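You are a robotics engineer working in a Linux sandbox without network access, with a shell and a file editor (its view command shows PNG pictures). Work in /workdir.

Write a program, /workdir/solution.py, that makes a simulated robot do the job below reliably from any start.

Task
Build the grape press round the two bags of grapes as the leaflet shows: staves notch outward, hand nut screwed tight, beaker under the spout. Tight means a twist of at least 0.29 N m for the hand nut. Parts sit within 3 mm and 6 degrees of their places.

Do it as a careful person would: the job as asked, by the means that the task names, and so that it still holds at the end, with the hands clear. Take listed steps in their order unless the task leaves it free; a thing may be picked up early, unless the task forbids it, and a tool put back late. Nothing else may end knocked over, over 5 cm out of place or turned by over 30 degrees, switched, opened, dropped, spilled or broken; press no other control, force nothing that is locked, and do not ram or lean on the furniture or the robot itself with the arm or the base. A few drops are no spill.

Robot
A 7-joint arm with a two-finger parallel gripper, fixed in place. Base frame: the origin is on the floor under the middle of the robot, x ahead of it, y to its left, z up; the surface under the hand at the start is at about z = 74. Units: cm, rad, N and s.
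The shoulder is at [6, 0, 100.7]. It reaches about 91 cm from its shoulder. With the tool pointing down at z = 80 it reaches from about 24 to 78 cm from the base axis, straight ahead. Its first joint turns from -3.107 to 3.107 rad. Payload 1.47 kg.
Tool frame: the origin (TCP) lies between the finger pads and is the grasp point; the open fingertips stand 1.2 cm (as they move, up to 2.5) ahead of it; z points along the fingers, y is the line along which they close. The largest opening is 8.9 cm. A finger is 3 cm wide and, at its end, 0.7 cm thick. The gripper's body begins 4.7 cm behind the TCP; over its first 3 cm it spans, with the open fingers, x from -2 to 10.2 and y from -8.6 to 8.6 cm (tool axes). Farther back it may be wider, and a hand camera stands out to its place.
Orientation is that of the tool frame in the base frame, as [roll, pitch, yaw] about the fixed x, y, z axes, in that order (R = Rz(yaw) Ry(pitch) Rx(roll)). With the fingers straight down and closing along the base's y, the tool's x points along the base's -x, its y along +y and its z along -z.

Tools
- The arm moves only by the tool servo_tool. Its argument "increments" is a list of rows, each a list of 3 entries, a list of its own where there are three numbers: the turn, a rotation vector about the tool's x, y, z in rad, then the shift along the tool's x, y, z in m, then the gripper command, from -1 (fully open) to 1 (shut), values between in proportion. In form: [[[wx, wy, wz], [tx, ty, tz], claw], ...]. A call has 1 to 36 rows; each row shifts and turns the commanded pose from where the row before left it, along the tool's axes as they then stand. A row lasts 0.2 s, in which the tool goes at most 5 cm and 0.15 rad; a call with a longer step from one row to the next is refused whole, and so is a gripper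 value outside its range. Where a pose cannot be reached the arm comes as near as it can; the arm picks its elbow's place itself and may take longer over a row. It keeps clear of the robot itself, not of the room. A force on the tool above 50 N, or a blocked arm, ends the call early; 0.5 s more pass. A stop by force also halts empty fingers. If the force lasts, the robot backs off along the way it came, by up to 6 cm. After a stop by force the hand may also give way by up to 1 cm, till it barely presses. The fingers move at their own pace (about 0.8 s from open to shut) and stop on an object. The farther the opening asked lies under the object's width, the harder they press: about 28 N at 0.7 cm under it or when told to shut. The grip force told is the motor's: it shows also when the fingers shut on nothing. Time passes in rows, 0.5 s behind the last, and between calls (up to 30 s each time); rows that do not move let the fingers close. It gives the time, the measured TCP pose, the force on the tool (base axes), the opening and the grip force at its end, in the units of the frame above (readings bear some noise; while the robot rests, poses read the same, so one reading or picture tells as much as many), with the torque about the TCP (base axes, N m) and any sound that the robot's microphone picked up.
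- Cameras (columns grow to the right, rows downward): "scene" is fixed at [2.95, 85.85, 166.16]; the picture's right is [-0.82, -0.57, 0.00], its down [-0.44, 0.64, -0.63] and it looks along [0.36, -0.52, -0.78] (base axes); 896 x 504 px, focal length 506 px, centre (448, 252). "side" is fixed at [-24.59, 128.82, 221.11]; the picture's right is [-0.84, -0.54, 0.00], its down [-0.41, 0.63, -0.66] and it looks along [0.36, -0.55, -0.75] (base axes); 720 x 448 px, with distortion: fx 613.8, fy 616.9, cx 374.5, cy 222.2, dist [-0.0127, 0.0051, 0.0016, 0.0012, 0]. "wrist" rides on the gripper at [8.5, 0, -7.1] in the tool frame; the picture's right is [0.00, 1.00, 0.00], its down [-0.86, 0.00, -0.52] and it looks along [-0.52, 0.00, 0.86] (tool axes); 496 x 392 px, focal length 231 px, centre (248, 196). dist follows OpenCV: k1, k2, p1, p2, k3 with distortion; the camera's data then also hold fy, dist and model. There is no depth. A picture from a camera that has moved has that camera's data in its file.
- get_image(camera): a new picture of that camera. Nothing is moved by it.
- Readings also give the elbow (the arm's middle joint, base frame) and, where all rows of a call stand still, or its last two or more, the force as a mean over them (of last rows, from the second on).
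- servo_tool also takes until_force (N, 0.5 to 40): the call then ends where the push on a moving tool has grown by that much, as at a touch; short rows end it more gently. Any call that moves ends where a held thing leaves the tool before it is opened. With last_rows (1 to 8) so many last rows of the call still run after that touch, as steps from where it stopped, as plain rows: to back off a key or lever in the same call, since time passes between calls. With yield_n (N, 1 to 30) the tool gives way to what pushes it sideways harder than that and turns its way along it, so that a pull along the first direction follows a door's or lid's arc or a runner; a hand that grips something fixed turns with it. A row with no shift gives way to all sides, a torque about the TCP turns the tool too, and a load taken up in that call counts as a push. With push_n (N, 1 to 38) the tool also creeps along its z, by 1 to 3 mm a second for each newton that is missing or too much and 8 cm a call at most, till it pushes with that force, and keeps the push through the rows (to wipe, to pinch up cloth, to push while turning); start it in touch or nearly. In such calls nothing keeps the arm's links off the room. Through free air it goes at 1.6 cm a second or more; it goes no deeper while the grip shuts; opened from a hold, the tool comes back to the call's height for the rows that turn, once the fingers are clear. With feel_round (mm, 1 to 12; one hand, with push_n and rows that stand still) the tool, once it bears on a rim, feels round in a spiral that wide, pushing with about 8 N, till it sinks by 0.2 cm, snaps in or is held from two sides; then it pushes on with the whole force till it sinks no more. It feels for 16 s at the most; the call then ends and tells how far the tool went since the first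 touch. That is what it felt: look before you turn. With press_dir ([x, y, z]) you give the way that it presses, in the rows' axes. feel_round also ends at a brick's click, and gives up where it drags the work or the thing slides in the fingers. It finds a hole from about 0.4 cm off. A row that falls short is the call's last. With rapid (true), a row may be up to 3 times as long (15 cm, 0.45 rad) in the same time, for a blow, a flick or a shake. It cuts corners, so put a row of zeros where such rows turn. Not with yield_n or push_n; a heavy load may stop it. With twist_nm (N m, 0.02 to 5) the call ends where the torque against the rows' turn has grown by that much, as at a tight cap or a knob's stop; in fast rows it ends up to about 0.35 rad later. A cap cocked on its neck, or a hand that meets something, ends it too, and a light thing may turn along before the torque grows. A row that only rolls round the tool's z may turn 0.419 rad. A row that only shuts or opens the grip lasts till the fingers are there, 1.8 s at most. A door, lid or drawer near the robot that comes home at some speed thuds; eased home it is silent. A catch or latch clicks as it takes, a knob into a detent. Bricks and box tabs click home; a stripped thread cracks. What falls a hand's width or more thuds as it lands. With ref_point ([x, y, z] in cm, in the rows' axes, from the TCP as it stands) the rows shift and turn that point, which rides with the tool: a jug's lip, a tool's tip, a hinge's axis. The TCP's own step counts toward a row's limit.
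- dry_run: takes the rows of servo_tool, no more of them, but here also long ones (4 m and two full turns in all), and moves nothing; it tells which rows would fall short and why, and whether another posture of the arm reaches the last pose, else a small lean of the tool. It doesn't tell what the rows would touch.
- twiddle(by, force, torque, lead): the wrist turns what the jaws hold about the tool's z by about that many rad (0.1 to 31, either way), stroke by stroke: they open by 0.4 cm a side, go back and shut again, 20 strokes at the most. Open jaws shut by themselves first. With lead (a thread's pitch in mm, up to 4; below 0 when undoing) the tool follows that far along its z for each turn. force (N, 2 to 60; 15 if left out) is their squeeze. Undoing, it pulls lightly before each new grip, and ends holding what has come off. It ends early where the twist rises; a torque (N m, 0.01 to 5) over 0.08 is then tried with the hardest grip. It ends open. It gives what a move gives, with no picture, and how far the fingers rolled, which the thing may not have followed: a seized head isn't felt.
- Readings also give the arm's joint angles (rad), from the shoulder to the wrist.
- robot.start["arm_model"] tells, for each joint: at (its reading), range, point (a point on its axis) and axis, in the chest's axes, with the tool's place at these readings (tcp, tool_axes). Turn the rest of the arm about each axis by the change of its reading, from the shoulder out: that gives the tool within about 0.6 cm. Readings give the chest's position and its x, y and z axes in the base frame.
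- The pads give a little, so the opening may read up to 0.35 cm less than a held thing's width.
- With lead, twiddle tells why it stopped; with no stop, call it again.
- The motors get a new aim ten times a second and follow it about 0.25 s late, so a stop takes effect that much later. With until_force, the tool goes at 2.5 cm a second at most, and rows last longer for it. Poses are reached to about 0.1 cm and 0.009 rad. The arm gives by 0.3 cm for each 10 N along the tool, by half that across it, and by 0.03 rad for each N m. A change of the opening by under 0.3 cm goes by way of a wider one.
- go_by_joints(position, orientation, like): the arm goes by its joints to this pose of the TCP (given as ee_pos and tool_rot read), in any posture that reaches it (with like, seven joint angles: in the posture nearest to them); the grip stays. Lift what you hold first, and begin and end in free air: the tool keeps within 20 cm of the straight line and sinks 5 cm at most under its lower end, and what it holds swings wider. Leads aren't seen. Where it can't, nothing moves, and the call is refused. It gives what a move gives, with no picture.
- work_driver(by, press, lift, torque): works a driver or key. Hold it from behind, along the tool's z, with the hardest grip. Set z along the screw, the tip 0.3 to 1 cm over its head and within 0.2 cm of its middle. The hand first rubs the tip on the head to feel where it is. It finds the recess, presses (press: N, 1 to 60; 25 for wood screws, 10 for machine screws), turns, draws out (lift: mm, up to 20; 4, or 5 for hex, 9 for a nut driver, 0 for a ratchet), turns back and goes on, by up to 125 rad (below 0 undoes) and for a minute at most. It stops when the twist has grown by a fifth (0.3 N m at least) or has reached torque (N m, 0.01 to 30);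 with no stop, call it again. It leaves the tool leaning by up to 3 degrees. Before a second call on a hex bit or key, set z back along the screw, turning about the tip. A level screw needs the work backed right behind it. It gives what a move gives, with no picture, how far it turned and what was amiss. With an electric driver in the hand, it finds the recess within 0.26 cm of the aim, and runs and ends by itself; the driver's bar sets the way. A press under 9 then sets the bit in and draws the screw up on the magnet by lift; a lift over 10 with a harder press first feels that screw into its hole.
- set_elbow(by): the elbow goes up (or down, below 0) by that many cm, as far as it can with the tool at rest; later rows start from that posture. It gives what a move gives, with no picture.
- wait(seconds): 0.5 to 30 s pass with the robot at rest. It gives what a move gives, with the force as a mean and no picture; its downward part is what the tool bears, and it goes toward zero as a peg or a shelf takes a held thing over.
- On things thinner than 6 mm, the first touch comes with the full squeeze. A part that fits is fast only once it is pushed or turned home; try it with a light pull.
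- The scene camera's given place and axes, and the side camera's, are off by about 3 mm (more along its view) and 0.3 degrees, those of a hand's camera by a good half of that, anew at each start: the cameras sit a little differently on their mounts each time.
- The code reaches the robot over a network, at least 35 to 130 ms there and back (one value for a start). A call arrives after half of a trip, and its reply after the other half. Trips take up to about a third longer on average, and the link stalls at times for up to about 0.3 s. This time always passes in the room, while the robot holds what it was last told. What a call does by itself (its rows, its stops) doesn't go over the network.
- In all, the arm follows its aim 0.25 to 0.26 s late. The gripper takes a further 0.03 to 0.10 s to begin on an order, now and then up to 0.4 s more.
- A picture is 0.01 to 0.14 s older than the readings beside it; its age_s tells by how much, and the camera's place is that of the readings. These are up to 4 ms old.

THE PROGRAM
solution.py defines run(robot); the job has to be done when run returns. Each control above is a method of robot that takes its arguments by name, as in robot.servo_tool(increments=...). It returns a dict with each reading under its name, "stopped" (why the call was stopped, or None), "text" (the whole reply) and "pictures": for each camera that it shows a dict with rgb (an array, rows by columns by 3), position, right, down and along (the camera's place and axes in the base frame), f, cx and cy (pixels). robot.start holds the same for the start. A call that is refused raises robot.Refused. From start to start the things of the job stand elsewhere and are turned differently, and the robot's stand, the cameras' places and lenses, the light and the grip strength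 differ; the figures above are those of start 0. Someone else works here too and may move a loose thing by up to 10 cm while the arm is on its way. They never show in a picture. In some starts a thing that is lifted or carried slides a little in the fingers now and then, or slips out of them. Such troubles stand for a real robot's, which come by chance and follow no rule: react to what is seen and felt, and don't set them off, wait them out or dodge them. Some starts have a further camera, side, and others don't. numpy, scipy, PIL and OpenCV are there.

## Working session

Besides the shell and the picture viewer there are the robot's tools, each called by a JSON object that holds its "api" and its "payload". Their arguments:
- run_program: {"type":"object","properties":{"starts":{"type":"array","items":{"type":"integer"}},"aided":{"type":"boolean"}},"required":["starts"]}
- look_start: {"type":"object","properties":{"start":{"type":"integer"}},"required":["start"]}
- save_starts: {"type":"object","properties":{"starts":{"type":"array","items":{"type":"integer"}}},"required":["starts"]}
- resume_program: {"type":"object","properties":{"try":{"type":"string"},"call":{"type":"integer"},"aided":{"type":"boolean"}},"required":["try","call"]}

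Start 0 reads:
time_s: 0.0
ee_pos: [42.36, 5.29, 106.82]
tool_rot: [3.142, 0.0, -3.142]
ft_force: [-0.2, 0.4, 0.3]
wrist_torque: [-0.02, 0.0, -0.03]
opening: 8.92
finger_force: 0.0
joint angles: [1.44, -0.766, -0.89, 2.086, -0.569, 1.595, -2.443]
elbow: [7.63, -18.21, 124.01]
chest position: [0.01, -0.01, 100.69]
chest axes: [[1.0, 0.0004, 0.0], [-0.0004, 1.0, 0.0], [0.0, 0.0, 1.0]]
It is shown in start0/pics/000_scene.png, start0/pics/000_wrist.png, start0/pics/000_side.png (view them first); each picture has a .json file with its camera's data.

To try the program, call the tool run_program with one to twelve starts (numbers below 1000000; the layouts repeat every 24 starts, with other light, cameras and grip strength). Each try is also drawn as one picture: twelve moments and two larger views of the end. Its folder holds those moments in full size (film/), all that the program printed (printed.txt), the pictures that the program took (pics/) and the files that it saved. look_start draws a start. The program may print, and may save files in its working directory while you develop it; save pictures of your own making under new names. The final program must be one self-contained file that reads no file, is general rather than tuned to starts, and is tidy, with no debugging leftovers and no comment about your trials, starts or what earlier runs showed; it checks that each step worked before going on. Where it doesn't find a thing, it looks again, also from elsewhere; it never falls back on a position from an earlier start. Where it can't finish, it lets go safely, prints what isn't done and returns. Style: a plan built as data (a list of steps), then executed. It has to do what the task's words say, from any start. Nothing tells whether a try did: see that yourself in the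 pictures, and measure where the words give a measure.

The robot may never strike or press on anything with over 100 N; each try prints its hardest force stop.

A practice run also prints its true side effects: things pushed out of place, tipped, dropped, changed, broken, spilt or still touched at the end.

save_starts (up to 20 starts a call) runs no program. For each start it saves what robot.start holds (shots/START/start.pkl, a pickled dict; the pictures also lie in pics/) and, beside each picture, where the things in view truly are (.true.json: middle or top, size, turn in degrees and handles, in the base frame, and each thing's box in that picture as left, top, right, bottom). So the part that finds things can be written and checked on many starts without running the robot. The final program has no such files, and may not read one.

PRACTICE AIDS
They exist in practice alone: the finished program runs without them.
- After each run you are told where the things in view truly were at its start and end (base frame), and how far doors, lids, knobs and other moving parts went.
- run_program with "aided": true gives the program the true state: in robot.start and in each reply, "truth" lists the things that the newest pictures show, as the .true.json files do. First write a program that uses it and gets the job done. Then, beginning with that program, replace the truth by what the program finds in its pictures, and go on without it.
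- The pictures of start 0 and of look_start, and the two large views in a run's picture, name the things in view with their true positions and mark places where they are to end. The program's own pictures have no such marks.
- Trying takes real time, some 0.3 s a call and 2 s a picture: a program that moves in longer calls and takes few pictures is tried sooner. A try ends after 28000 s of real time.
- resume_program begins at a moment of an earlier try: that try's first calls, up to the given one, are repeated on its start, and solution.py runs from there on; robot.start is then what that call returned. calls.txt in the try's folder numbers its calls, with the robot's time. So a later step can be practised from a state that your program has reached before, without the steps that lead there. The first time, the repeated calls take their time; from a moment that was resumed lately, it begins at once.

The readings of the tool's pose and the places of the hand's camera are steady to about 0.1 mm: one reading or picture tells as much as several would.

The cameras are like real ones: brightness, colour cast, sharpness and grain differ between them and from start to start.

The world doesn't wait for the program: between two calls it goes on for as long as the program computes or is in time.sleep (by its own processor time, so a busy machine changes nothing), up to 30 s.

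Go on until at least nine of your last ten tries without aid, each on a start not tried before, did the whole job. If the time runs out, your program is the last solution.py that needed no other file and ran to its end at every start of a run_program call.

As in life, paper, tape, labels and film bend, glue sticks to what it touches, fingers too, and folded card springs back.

```bash
cd /workdir; ls -laR . | head -50; cat start0/pics/*.json; nproc; free -g
```

```text
.:
total 16
drwxr-xr-x  4 agent agent 4096 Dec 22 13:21 .
drwxr-xr-x 22 root  root  4096 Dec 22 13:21 ..
drwxr-xr-x  2 agent agent 4096 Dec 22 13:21 pics
drwxr-xr-x  3 agent agent 4096 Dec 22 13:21 start0

./pics:
total 8
drwxr-xr-x 2 agent agent 4096 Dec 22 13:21 .
drwxr-xr-x 4 agent agent 4096 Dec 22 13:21 ..

./start0:
total 12
drwxr-xr-x 3 agent agent 4096 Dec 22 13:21 .
drwxr-xr-x 4 agent agent 4096 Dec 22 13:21 ..
drwxr-xr-x 2 agent agent 4096 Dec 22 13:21 pics

./start0/pics:
total 1384
drwxr-xr-x 2 agent agent   4096 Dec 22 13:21 .
drwxr-xr-x 3 agent agent   4096 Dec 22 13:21 ..
-rw-r--r-- 1 agent agent    194 Jan  1  1970 000_scene.json
-rw-r--r-- 1 agent agent 630357 Jan  1  1970 000_scene.png
-rw-r--r-- 1 agent agent    276 Jan  1  1970 000_side.json
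-rw-r--r-- 1 agent agent 485214 Jan  1  1970 000_side.png
-rw-r--r-- 1 agent agent    191 Jan  1  1970 000_wrist.json
-rw-r--r-- 1 agent agent 278219 Jan  1  1970 000_wrist.png
{"position": [2.95, 85.85, 166.16], "right": [-0.8243, -0.5661, 0.0], "down": [-0.4402, 0.641, -0.6287], "along": [0.3559, -0.5183, -0.7776], "f": 506.4, "cx": 448.0, "cy": 252.0, "age_s": 0.07}{"position": [-24.59, 128.82, 221.11], "right": [-0.8385, -0.5449, 0.0], "down": [-0.4101, 0.631, -0.6585], "along": [0.3588, -0.5522, -0.7526], "f": 613.8, "cx": 374.5, "cy": 222.2, "fy": 616.9, "dist": [-0.0127, 0.0051, 0.0016, 0.0012, 0], "model": "radial", "age_s": 0.078}{"position": [33.9, 5.35, 113.89], "right": [-0.0017, 1.0, 0.0013], "down": [0.8548, 0.0008, 0.5189], "along": [0.5189, 0.0019, -0.8548], "f": 230.7, "cx": 248.0, "cy": 196.0, "age_s": 0.082}2
               total        used        free      shared  buff/cache   available
Mem:               3           0           3           0           0           3
Swap:              0           0           0
```

View /workdir/start0/pics/000_scene.png

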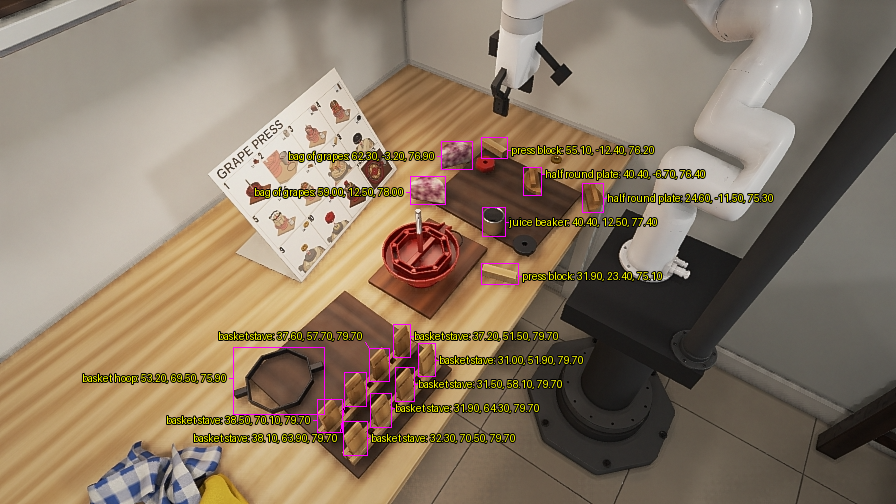

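View /workdir/start0/pics/000_wrist.png

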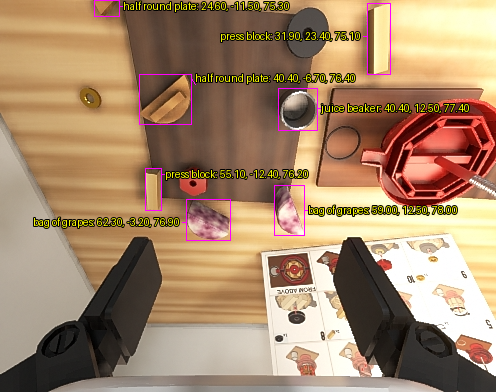

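View /workdir/start0/pics/000_side.png

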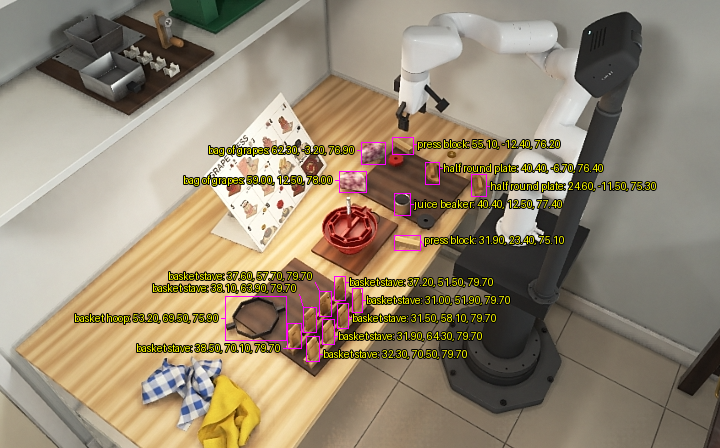

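{"api": "save_starts", "payload": {"starts": [0,1,2,3,4,5,6,7,8,9,10,11]}}

```text
shots/0: start.pkl, pics/000_scene.true.json, pics/000_wrist.true.json, pics/000_side.true.json
shots/1: start.pkl, pics/000_scene.true.json, pics/000_wrist.true.json, pics/000_side.true.json
shots/2: start.pkl, pics/000_scene.true.json, pics/000_wrist.true.json, pics/000_side.true.json
shots/3: start.pkl, pics/000_scene.true.json, pics/000_wrist.true.json, pics/000_side.true.json
shots/4: start.pkl, pics/000_scene.true.json, pics/000_wrist.true.json, pics/000_side.true.json
shots/5: start.pkl, pics/000_scene.true.json, pics/000_wrist.true.json, pics/000_side.true.json
shots/6: start.pkl, pics/000_scene.true.json, pics/000_wrist.true.json, pics/000_side.true.json
shots/7: start.pkl, pics/000_scene.true.json, pics/000_wrist.true.json, pics/000_side.true.json
shots/8: start.pkl, pics/000_scene.true.json, pics/000_wrist.true.json, pics/000_side.true.json
shots/9: start.pkl, pics/000_scene.true.json, pics/000_wrist.true.json, pics/000_side.true.json
shots/10: start.pkl, pics/000_scene.true.json, pics/000_wrist.true.json, pics/000_side.true.json
shots/11: start.pkl, pics/000_scene.true.json, pics/000_wrist.true.json, pics/000_side.true.json
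```

{"api": "look_start", "payload": {"start": 1}}

```text
time_s: 0.0
ee_pos: [35.54, 13.35, 105.7]
tool_rot: [-3.142, 0.0, 3.142]
ft_force: [-0.4, -0.8, 0.4]
wrist_torque: [0.03, 0.0, -0.02]
opening: 8.87
finger_force: 0.0
joint angles: [1.1, -0.623, -0.497, 2.262, -0.284, 1.449, -2.421]
elbow: [2.3, -13.48, 127.11]
chest position: [-0.01, -0.0, 100.71]
chest axes: [[1.0, -0.0002, 0.0], [0.0002, 1.0, 0.0], [0.0, 0.0, 1.0]]
pictures: runs/002_start1/pics/000_scene.png, runs/002_start1/pics/000_wrist.png, runs/002_start1/pics/000_side.png
```

```bash
cd /workdir; cat shots/0/pics/000_scene.true.json; echo; python3 -c "
import pickle
d=pickle.load(open('shots/0/start.pkl','rb'))
for k,v in d.items():
    if k=='pictures':
        for c,p in v.items(): print(c,{a:(b if a!='rgb' else b.shape) for a,b in p.items()})
    else: print(k,repr(v))
"; python3 -c "
import sys,cv2,scipy,numpy; print(sys.version,cv2.__version__,scipy.__version__,numpy.__version__)"; pip list 2>/dev/null; which gcc g++ cc
```

```text
{"time_s": 0.0, "things": [{"name": "juice beaker", "centre": [40.4, 12.5, 77.4], "size": [5.2, 5.1, 4.6], "yaw": -86.0, "tilt": 0, "foot_top_z": [75.1, 79.7], "box": [482, 207, 505, 236]}, {"name": "bag of grapes", "centre": [59.0, 12.5, 78.0], "size": [9.0, 3.8, 5.8], "yaw": -157.0, "tilt": 0, "foot_top_z": [75.1, 80.9], "box": [410, 176, 445, 204]}, {"name": "half round plate", "centre": [24.6, -11.5, 75.3], "size": [9.6, 4.2, 2.6], "yaw": 124.0, "tilt": 0, "foot_top_z": [74.0, 76.6], "box": [582, 183, 603, 212]}, {"name": "press block", "centre": [55.1, -12.4, 76.2], "size": [7.8, 2.0, 2.2], "yaw": -10.0, "tilt": 0, "foot_top_z": [75.1, 77.3], "box": [481, 137, 507, 158]}, {"name": "bag of grapes", "centre": [62.3, -3.2, 76.9], "size": [9.0, 3.8, 5.8], "yaw": -124.0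, "tilt": 0, "foot_top_z": [74.0, 79.8], "box": [441, 141, 472, 169]}, {"name": "half round plate", "centre": [40.4, -6.7, 76.4], "size": [9.6, 4.2, 2.6], "yaw": -56.0, "tilt": 0, "foot_top_z": [75.1, 77.7], "box": [523, 167, 541, 195]}, {"name": "press block", "centre": [31.9, 23.4, 75.1], "size": [7.8, 2.0, 2.2], "yaw": -165.0, "tilt": 0, "foot_top_z": [74.0, 76.2], "box": [481, 263, 518, 284]}, {"name": "basket stave", "centre": [32.3, 70.5, 79.7], "size": [3.4, 0.9, 9.2], "yaw": -94.0, "tilt": 0, "foot_top_z": [75.1, 84.3], "box": [343, 421, 367, 455]}, {"name": "basket stave", "centre": [31.9, 64.3, 79.7], "size": [3.4, 0.9, 9.2], "yaw": -94.0, "tilt": 0, "foot_top_z": [75.1, 84.3], "box": [370, 393, 391, 427]}, {"name": "basket stave", "centre": [31.5, 58.1, 79.7], "size": [3.4, 0.9, 9.2], "yaw": -94.0, "tilt": 0, "foot_top_z": [75.1, 84.3], "box": [395, 367, 414, 401]}, {"name": "basket stave", "centre": [31.0, 51.9, 79.7], "size": [3.4, 0.9, 9.2], "yaw": -94.0, "tilt": 0, "foot_top_z": [75.1, 84.3], "box": [418, 343, 435, 376]}, {"name": "basket stave", "centre": [38.5, 70.1, 79.7], "size": [3.4, 0.9, 9.2], "yaw": -94.0, "tilt": 0, "foot_top_z": [75.1, 84.3], "box": [317, 399, 342, 432]}, {"name": "basket stave", "centre": [38.1, 63.9, 79.7], "size": [3.4, 0.9, 9.2], "yaw": -94.0, "tilt": 0, "foot_top_z": [75.1, 84.3], "box": [344, 372, 366, 406]}, {"name": "basket stave", "centre": [37.6, 57.7, 79.7], "size": [3.4, 0.9, 9.2], "yaw": -94.0, "tilt": 0, "foot_top_z": [75.1, 84.3], "box": [369, 348, 389, 381]}, {"name": "basket stave", "centre": [37.2, 51.5, 79.7], "size": [3.4, 0.9, 9.2], "yaw": -94.0, "tilt": 0, "foot_top_z": [75.1, 84.3], "box": [393, 324, 410, 357]}, {"name": "basket hoop", "centre": [53.2, 69.5, 75.9], "size": [16.8, 12.0, 1.6], "yaw": 56.0, "tilt":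 0, "foot_top_z": [75.1, 76.7], "box": [233, 347, 324, 414]}]}
stopped None
text 'time_s: 0.0\nee_pos: [42.36, 5.29, 106.82]\ntool_rot: [3.142, 0.0, -3.142]\nft_force: [-0.2, 0.4, 0.3]\nwrist_torque: [-0.02, 0.0, -0.03]\nopening: 8.92\nfinger_force: 0.0\njoint angles: [1.44, -0.766, -0.89, 2.086, -0.569, 1.595, -2.443]\nelbow: [7.63, -18.21, 124.01]\nchest position: [0.01, -0.01, 100.69]\nchest axes: [[1.0, 0.0004, 0.0], [-0.0004, 1.0, 0.0], [0.0, 0.0, 1.0]]'
time_s 0.0
ee_pos [42.36, 5.29, 106.82]
tool_rot [3.142, 0.0, -3.142]
ft_force [-0.2, 0.4, 0.3]
wrist_torque [-0.02, 0.0, -0.03]
opening 8.92
finger_force 0.0
joint angles [1.44, -0.766, -0.89, 2.086, -0.569, 1.595, -2.443]
elbow [7.63, -18.21, 124.01]
chest position [0.01, -0.01, 100.69]
chest axes [[1.0, 0.0004, 0.0], [-0.0004, 1.0, 0.0], [0.0, 0.0, 1.0]]
scene {'position': array([  2.95,  85.85, 166.16]), 'right': array([-0.8243, -0.5661,  0.    ]), 'down': array([-0.4402,  0.641 , -0.6287]), 'along': array([ 0.3559, -0.5183, -0.7776]), 'f': 506.4, 'cx': 448.0, 'cy': 252.0, 'age_s': 0.07, 'rgb': (504, 896, 3)}
wrist {'position': array([ 33.9 ,   5.35, 113.89]), 'right': array([-0.0017,  1.    ,  0.0013]), 'down': array([8.548e-01, 8.000e-04, 5.189e-01]), 'along': array([ 0.5189,  0.0019, -0.8548]), 'f': 230.7, 'cx': 248.0, 'cy': 196.0, 'age_s': 0.082, 'rgb': (392, 496, 3)}
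side {'position': array([-24.59, 128.82, 221.11]), 'right': array([-0.8385, -0.5449,  0.    ]), 'down': array([-0.4101,  0.631 , -0.6585]), 'along': array([ 0.3588, -0.5522, -0.7526]), 'f': 613.8, 'cx': 374.5, 'cy': 222.2, 'fy': 616.9, 'dist': array([-0.0127,  0.0051,  0.0016,  0.0012,  0.    ]), 'model': 'radial', 'age_s': 0.078, 'rgb': (448, 720, 3)}
arm_model {'at': [1.44042, -0.7655, -0.89012, 2.08497, -0.56863, 1.59488, -2.44433], 'range': [[-3.05433, 3.05433], [-2.02458, 2.05949], [-3.05433, 3.05433], [-0.05236, 3.15905], [-3.05433, 3.05433], [-1.65806, 3.10669], [-3.05433, 3.05433]], 'point': [[6.0, 0.0, 0.0], [6.0, 0.0, 0.0], [3.36, -20.13, 21.13], [7.72, -18.3, 23.42], [36.52, 0.38, 30.8], [36.52, 0.38, 30.8], [42.36, 5.26, 21.11]], 'axis': [[0.0, 0.0, 1.0], [-0.9915, 0.1299, 0.0], [-0.09, -0.687, 0.7211], [-0.5512, 0.6374, 0.5384], [0.7665, 0.6418, 0.025], [-0.642, 0.7667, 0.0001], [0.0006, 0.0006, -1.0]], 'slides': [False, False, False, False, False, False, False], 'tcp': [42.37, 5.27, 6.13], 'tool_axes': [[-1.0, 0.0002, -0.0006], [0.0002, 1.0, 0.0006], [0.0006, 0.0006, -1.0]]}
3.13.15 (main, Aug  5 2026, 12:25:43) [GCC 15.3.0] 4.12.0 1.16.1 2.3.5which: no gcc in (/usr/local/sbin:/usr/local/bin:/usr/sbin:/usr/bin:/sbin:/bin)
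which: no g++ in (/usr/local/sbin:/usr/local/bin:/usr/sbin:/usr/bin:/sbin:/bin)
which: no cc in (/usr/local/sbin:/usr/local/bin:/usr/sbin:/usr/bin:/sbin:/bin)
```

View /workdir/runs/002_start1/pics/000_scene.png

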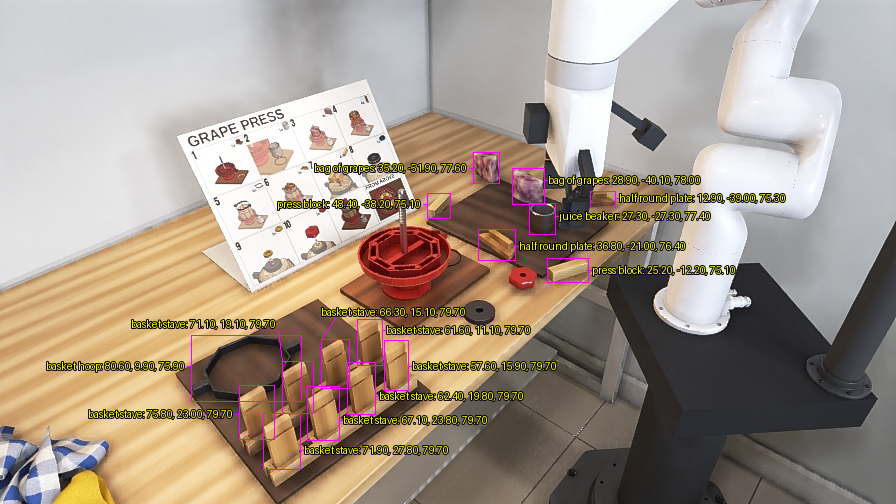

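{"api": "save_starts", "payload": {"starts": [12,13,14,15,16,17,18,19,20,21,22,23]}}

```text
shots/12: start.pkl, pics/000_scene.true.json, pics/000_wrist.true.json, pics/000_side.true.json
shots/13: start.pkl, pics/000_scene.true.json, pics/000_wrist.true.json, pics/000_side.true.json
shots/14: start.pkl, pics/000_scene.true.json, pics/000_wrist.true.json, pics/000_side.true.json
shots/15: start.pkl, pics/000_scene.true.json, pics/000_wrist.true.json, pics/000_side.true.json
shots/16: start.pkl, pics/000_scene.true.json, pics/000_wrist.true.json, pics/000_side.true.json
shots/17: start.pkl, pics/000_scene.true.json, pics/000_wrist.true.json, pics/000_side.true.json
shots/18: start.pkl, pics/000_scene.true.json, pics/000_wrist.true.json, pics/000_side.true.json
shots/19: start.pkl, pics/000_scene.true.json, pics/000_wrist.true.json, pics/000_side.true.json
shots/20: start.pkl, pics/000_scene.true.json, pics/000_wrist.true.json, pics/000_side.true.json
shots/21: start.pkl, pics/000_scene.true.json, pics/000_wrist.true.json, pics/000_side.true.json
shots/22: start.pkl, pics/000_scene.true.json, pics/000_wrist.true.json, pics/000_side.true.json
shots/23: start.pkl, pics/000_scene.true.json, pics/000_wrist.true.json, pics/000_side.true.json
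```

```bash
cd /workdir; mkdir -p v; cat > mont.py <<'E'
import pickle,cv2,numpy as np,json
for g in range(4):
    ims=[]
    for s in range(g*6,g*6+6):
        d=pickle.load(open(f'shots/{s}/start.pkl','rb'))
        im=d['pictures']['scene']['rgb'][:,:,::-1].copy()
        im=cv2.resize(im,(896,504))
        cv2.putText(im,str(s),(10,30),0,1,(0,0,255),2)
        ims.append(im)
        p=d['pictures']
        print(s,d['ee_pos'],d['tool_rot'],{c:(p[c]['rgb'].shape[:2],p[c]['f'],'dist' in p[c]) for c in p},p['scene']['position'])
    cv2.imwrite(f'v/m{g}.jpg',np.vstack([np.hstack(ims[i:i+2]) for i in (0,2,4)]))
E
python3 mont.py; python3 - <<'E'
import json,glob,numpy as np
for s in range(24):
    T={}
    for f in glob.glob(f'/workdir/shots/{s}/pics/*.true.json'):
        for t in json.load(open(f))['things']: T[(t['name'],tuple(t.get('centre',t.get('top'))))]=t
    st=[t for t in T.values() if 'stave' in t['name']]
    c=np.mean([t['centre'] for t in st],0)
    h=[t for t in T.values() if 'hoop' in t['name']][0]
    print(s,len(T),'rack',c.round(1),[t['yaw'] for t in st],st[0]['size'],'maxr',max(np.hypot(t['centre'][0]-6,t['centre'][1]) for t in T.values()).round(1),'minr',min(np.hypot(t['centre'][0]-6,t['centre'][1]) for t in T.values()).round(1),'hoop',h['centre'],h['size'])
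    print('   ',set((t['name'],tuple(t['size']),t['tilt']) for t in T.values())) if s<3 else None
E
```

```text
0 [42.36, 5.29, 106.82] [3.142, 0.0, -3.142] {'scene': ((504, 896), 506.4, False), 'wrist': ((392, 496), 230.7, False), 'side': ((448, 720), 613.8, True)} [  2.95  85.85 166.16]
1 [35.54, 13.35, 105.7] [-3.142, 0.0, 3.142] {'scene': ((504, 896), 582.2, False), 'wrist': ((392, 496), 230.7, False), 'side': ((448, 720), 613.8, True)} [ 54.43  75.75 141.66]
2 [45.03, 10.97, 102.64] [-3.141, 0.0, 3.142] {'scene': ((504, 896), 497.2, False), 'wrist': ((392, 496), 230.7, False), 'side': ((448, 720), 613.8, True)} [-25.03  61.55 174.19]
3 [43.09, 25.47, 105.94] [3.141, 0.0, 3.142] {'scene': ((504, 896), 602.0, False), 'wrist': ((392, 496), 230.7, False), 'side': ((448, 720), 613.8, True)} [ -0.91  83.39 154.56]
4 [44.31, 15.7, 106.4] [-3.142, 0.0, -3.141] {'scene': ((504, 896), 683.2, False), 'wrist': ((392, 496), 230.7, False), 'side': ((448, 720), 613.8, True)} [126.1   56.29 179.16]
5 [41.69, 29.35, 101.47] [-3.141, 0.0, -3.141] {'scene': ((504, 896), 692.4, False), 'wrist': ((392, 496), 230.7, False), 'side': ((448, 720), 613.8, True)} [ 24.6  144.48 161.4 ]
6 [45.68, 4.01, 101.34] [3.141, 0.0, -3.142] {'scene': ((504, 896), 692.4, False), 'wrist': ((392, 496), 230.7, False), 'side': ((448, 720), 613.8, True)} [ 23.07  61.89 138.76]
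7 [40.36, -22.68, 106.44] [-3.142, 0.0, -3.142] {'scene': ((504, 896), 630.0, False), 'wrist': ((392, 496), 230.7, False), 'side': ((448, 720), 613.8, True)} [ 60.63  53.55 146.42]
8 [36.4, 36.3, 102.66] [3.141, 0.0, 3.141] {'scene': ((504, 896), 692.4, False), 'wrist': ((392, 496), 230.7, False), 'side': ((448, 720), 510.1, True)} [-20.66 149.89 192.78]
9 [48.88, -0.49, 103.55] [-3.14, 0.0, 3.14] {'scene': ((504, 896), 692.4, False), 'wrist': ((392, 496), 230.7, False), 'side': ((448, 720), 551.8, True)} [ 43.8   95.77 228.95]
10 [36.55, 14.02, 108.97] [3.141, 0.0, -3.141] {'scene': ((504, 896), 548.3, False), 'wrist': ((392, 496), 230.7, False), 'side': ((448, 720), 613.8, True)} [ 76.31  40.46 169.53]
11 [32.86, 41.08, 105.54] [-3.141, 0.0, 3.141] {'scene': ((504, 896), 529.3, False), 'wrist': ((392, 496), 230.7, False), 'side': ((448, 720), 601.2, True)} [-34.81  74.63 150.45]
12 [40.66, 21.47, 102.78] [-3.141, 0.0, 3.141] {'scene': ((504, 896), 566.6, False), 'wrist': ((392, 496), 230.7, False), 'side': ((448, 720), 613.8, True)} [ -3.78  82.43 156.73]
13 [19.47, 40.58, 111.27] [-3.141, 0.0, -3.142] {'scene': ((504, 896), 692.4, False), 'wrist': ((392, 496), 230.7, False), 'side': ((448, 720), 463.8, True)} [ 13.02 114.63 182.34]
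14 [30.33, 36.96, 107.09] [-3.141, 0.0, -3.142] {'scene': ((504, 896), 533.7, False), 'wrist': ((392, 496), 230.7, False), 'side': ((448, 720), 613.8, True)} [ 34.69 108.4  139.45]
15 [19.99, -42.8, 110.7] [-3.141, 0.0, -3.142] {'scene': ((504, 896), 692.4, False), 'wrist': ((392, 496), 230.7, False), 'side': ((448, 720), 613.8, True)} [ 38.27  53.96 155.56]
16 [24.03, 29.89, 104.94] [3.141, 0.0, -3.141] {'scene': ((504, 896), 480.3, False), 'wrist': ((392, 496), 230.7, False), 'side': ((448, 720), 613.8, True)} [ 16.8  93.6 161.2]
17 [44.44, -4.78, 111.4] [3.141, 0.0, -3.14] {'scene': ((504, 896), 558.6, False), 'wrist': ((392, 496), 230.7, False), 'side': ((448, 720), 613.8, True)} [ 11.9   65.57 171.1 ]
18 [44.34, -13.23, 102.38] [-3.141, 0.0, 3.142] {'scene': ((504, 896), 692.4, False), 'wrist': ((392, 496), 230.7, False), 'side': ((448, 720), 613.8, True)} [ -2.74 104.72 170.08]
19 [45.66, 7.59, 102.3] [3.141, 0.0, 3.141] {'scene': ((504, 896), 504.0, False), 'wrist': ((392, 496), 230.7, False), 'side': ((448, 720), 613.8, True)} [ 25.17  97.97 148.  ]
20 [35.65, 4.12, 109.76] [-3.141, 0.0, -3.141] {'scene': ((504, 896), 463.6, False), 'wrist': ((392, 496), 230.7, False), 'side': ((448, 720), 613.8, True)} [100.87  42.77 153.36]
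21 [39.19, 36.29, 110.58] [3.141, 0.0, -3.141] {'scene': ((504, 896), 692.4, False), 'wrist': ((392, 496), 230.7, False), 'side': ((448, 720), 457.2, True)} [ 51.59 128.12 156.22]
22 [45.27, -20.27, 103.47] [-3.142, 0.0, -3.141] {'scene': ((504, 896), 692.4, False), 'wrist': ((392, 496), 230.7, False), 'side': ((448, 720), 479.4, True)} [ 60.51 118.08 195.22]
23 [38.15, 8.86, 105.74] [-3.141, 0.0, 3.141] {'scene': ((504, 896), 621.3, False), 'wrist': ((392, 496), 230.7, False), 'side': ((448, 720), 593.3, True)} [ 73.82  55.73 202.35]
0 16 rack [34.8 61.  79.7] [-94.0, -94.0, -94.0, -94.0, -94.0, -94.0, -94.0, -94.0] [3.4, 0.9, 9.2] maxr 84.0 minr 21.9 hoop [53.2, 69.5, 75.9] [16.8, 12.0, 1.6]
    {('press block', (7.8, 2.0, 2.2), 0), ('bag of grapes', (9.0, 3.8, 5.8), 0), ('basket stave', (3.4, 0.9, 9.2), 0), ('half round plate', (9.6, 4.2, 2.6), 0), ('juice beaker', (5.2, 5.1, 4.6), 0), ('basket hoop', (16.8, 12.0, 1.6), 0)}
1 16 rack [66.7 19.4 79.7] [-140.0, -140.0, -140.0, -140.0, -140.0, -140.0, -140.0, -140.0] [3.4, 0.9, 9.2] maxr 75.3 minr 22.7 hoop [80.6, 9.9, 75.9] [16.8, 12.0, 1.6]
    {('press block', (7.8, 2.0, 2.2), 0), ('bag of grapes', (9.0, 3.8, 5.8), 10), ('bag of grapes', (9.0, 3.8, 5.8), 0), ('basket stave', (3.4, 0.9, 9.2), 0), ('half round plate', (9.6, 4.2, 2.6), 0), ('juice beaker', (5.2, 5.1, 4.6), 0), ('basket hoop', (16.8, 12.0, 1.6), 0)}
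2 16 rack [ 7.  58.4 79.7] [-44.0, -44.0, -44.0, -44.0, -44.0, -44.0, -44.0, -44.0] [3.4, 0.9, 9.2] maxr 76.5 minr 38.8 hoop [19.1, 75.4, 75.9] [16.8, 12.0, 1.6]
    {('press block', (7.8, 2.0, 2.2), 0), ('bag of grapes', (9.0, 3.8, 5.8), 0), ('basket stave', (3.4, 0.9, 9.2), 0), ('half round plate', (9.6, 4.2, 2.6), 0), ('juice beaker', (5.2, 5.1, 4.6), 0), ('basket hoop', (16.8, 12.0, 1.6), 0)}
3 16 rack [43.3 50.2 79.7] [-91.0, -91.0, -91.0, -91.0, -91.0, -91.0, -91.0, -91.0] [3.4, 0.9, 9.2] maxr 82.3 minr 32.7 hoop [62.5, 59.9, 75.8] [16.8, 12.0, 1.6]
4 16 rack [71.6 -1.4 79.7] [-138.0, -138.0, -138.0, -138.0, -138.0, -138.0, -138.0, -138.0] [3.4, 0.9, 9.2] maxr 86.4 minr 38.0 hoop [92.0, -8.1, 75.8] [16.8, 12.0, 1.6]
5 16 rack [40.9 58.3 79.7] [-83.0, -83.0, -83.0, -83.0, -83.0, -83.0, -83.0, -83.0] [3.4, 0.9, 9.2] maxr 83.8 minr 35.6 hoop [54.5, 68.4, 75.9] [16.8, 12.0, 1.6]
6 16 rack [60.7  5.5 79.7] [-131.0, -131.0, -131.0, -131.0, -131.0, -131.0, -131.0, -131.0] [3.4, 0.9, 9.2] maxr 68.1 minr 31.5 hoop [67.7, -8.5, 75.9] [16.8, 12.0, 1.6]
7 16 rack [67.2  1.  79.7] [-136.0, -136.0, -136.0, -136.0, -136.0, -136.0, -136.0, -136.0] [3.4, 0.9, 9.2] maxr 70.3 minr 45.4 hoop [74.4, -16.2, 75.9] [16.8, 12.0, 1.6]
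8 16 rack [41.4 55.3 79.7] [-87.0, -87.0, -87.0, -87.0, -87.0, -87.0, -87.0, -87.0] [3.4, 0.9, 9.2] maxr 82.1 minr 34.3 hoop [62.2, 59.9, 75.9] [16.8, 12.0, 1.6]
9 16 rack [64.8 15.8 79.7] [-141.0, -141.0, -141.0, -141.0, -141.0, -141.0, -141.0, -141.0] [3.4, 0.9, 9.2] maxr 70.7 minr 22.6 hoop [71.1, -2.2, 75.9] [16.8, 12.0, 1.6]
10 16 rack [71.  -1.2 79.7] [-129.0, -129.0, -129.0, -129.0, -129.0, -129.0, -129.0, -129.0] [3.4, 0.9, 9.2] maxr 85.1 minr 37.1 hoop [91.1, -2.4, 75.9] [16.8, 12.0, 1.6]
11 16 rack [ 8.3 56.3 79.7] [-34.0, -34.0, -34.0, -34.0, -34.0, -34.0, -34.0, -34.0] [3.4, 0.9, 9.2] maxr 76.1 minr 35.2 hoop [22.8, 66.3, 75.9] [16.8, 12.0, 1.6]
12 16 rack [34.8 53.  79.7] [-106.0, -106.0, -106.0, -106.0, -106.0, -106.0, -106.0, -106.0] [3.4, 0.9, 9.2] maxr 75.0 minr 26.5 hoop [56.4, 55.6, 75.9] [16.8, 12.0, 1.6]
13 16 rack [40.5 54.  79.7] [-103.0, -103.0, -103.0, -103.0, -103.0, -103.0, -103.0, -103.0] [3.4, 0.9, 9.2] maxr 73.9 minr 27.0 hoop [55.4, 47.5, 75.9] [16.8, 12.0, 1.6]
14 16 rack [41.4 58.6 79.7] [-88.0, -88.0, -88.0, -88.0, -88.0, -88.0, -88.0, -88.0] [3.4, 0.9, 9.2] maxr 85.1 minr 29.9 hoop [64.6, 61.7, 75.9] [16.8, 12.0, 1.6]
15 16 rack [63.8 -1.8 79.7] [-138.0, -138.0, -138.0, -138.0, -138.0, -138.0, -138.0, -138.0] [3.4, 0.9, 9.2] maxr 74.3 minr 32.4 hoop [79.8, -8.8, 75.9] [16.8, 12.0, 1.6]
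16 16 rack [34.3 62.7 79.7] [-87.0, -87.0, -87.0, -87.0, -87.0, -87.0, -87.0, -87.0] [3.4, 0.9, 9.2] maxr 78.4 minr 27.5 hoop [46.4, 66.2, 75.9] [16.8, 12.0, 1.6]
17 16 rack [47.3 48.8 79.7] [-102.0, -102.0, -102.0, -102.0, -102.0, -102.0, -102.0, -102.0] [3.4, 0.9, 9.2] maxr 81.0 minr 43.8 hoop [64.7, 55.8, 75.9] [16.8, 12.0, 1.6]
18 16 rack [46.9 45.7 79.7] [-99.0, -99.0, -99.0, -99.0, -99.0, -99.0, -99.0, -99.0] [3.4, 0.9, 9.2] maxr 71.3 minr 36.0 hoop [64.3, 40.8, 75.9] [16.8, 12.0, 1.6]
19 16 rack [43.2 55.7 79.7] [-92.0, -92.0, -92.0, -92.0, -92.0, -92.0, -92.0, -92.0] [3.4, 0.9, 9.2] maxr 78.1 minr 33.5 hoop [61.7, 54.7, 75.9] [16.8, 12.0, 1.6]
20 16 rack [68.4  7.2 79.7] [-140.0, -140.0, -140.0, -140.0, -140.0, -140.0, -140.0, -140.0] [3.4, 0.9, 9.2] maxr 82.4 minr 41.7 hoop [88.4, -0.9, 75.8] [16.8, 12.0, 1.6]
21 16 rack [54.8 45.8 79.7] [-91.0, -91.0, -91.0, -91.0, -91.0, -91.0, -91.0, -91.0] [3.4, 0.9, 9.2] maxr 83.8 minr 50.5 hoop [73.1, 50.2, 75.9] [16.8, 12.0, 1.6]
22 16 rack [64.6  7.1 79.7] [-115.0, -115.0, -115.0, -115.0, -115.0, -115.0, -115.0, -115.0] [3.4, 0.9, 9.2] maxr 71.0 minr 31.4 hoop [76.9, -4.0, 75.9] [16.8, 12.0, 1.6]
23 16 rack [70.   6.7 79.7] [-147.0, -147.0, -147.0, -147.0, -147.0, -147.0, -147.0, -147.0] [3.4, 0.9, 9.2] maxr 77.2 minr 47.9 hoop [83.2, 0.1, 75.9] [16.8, 12.0, 1.6]
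```

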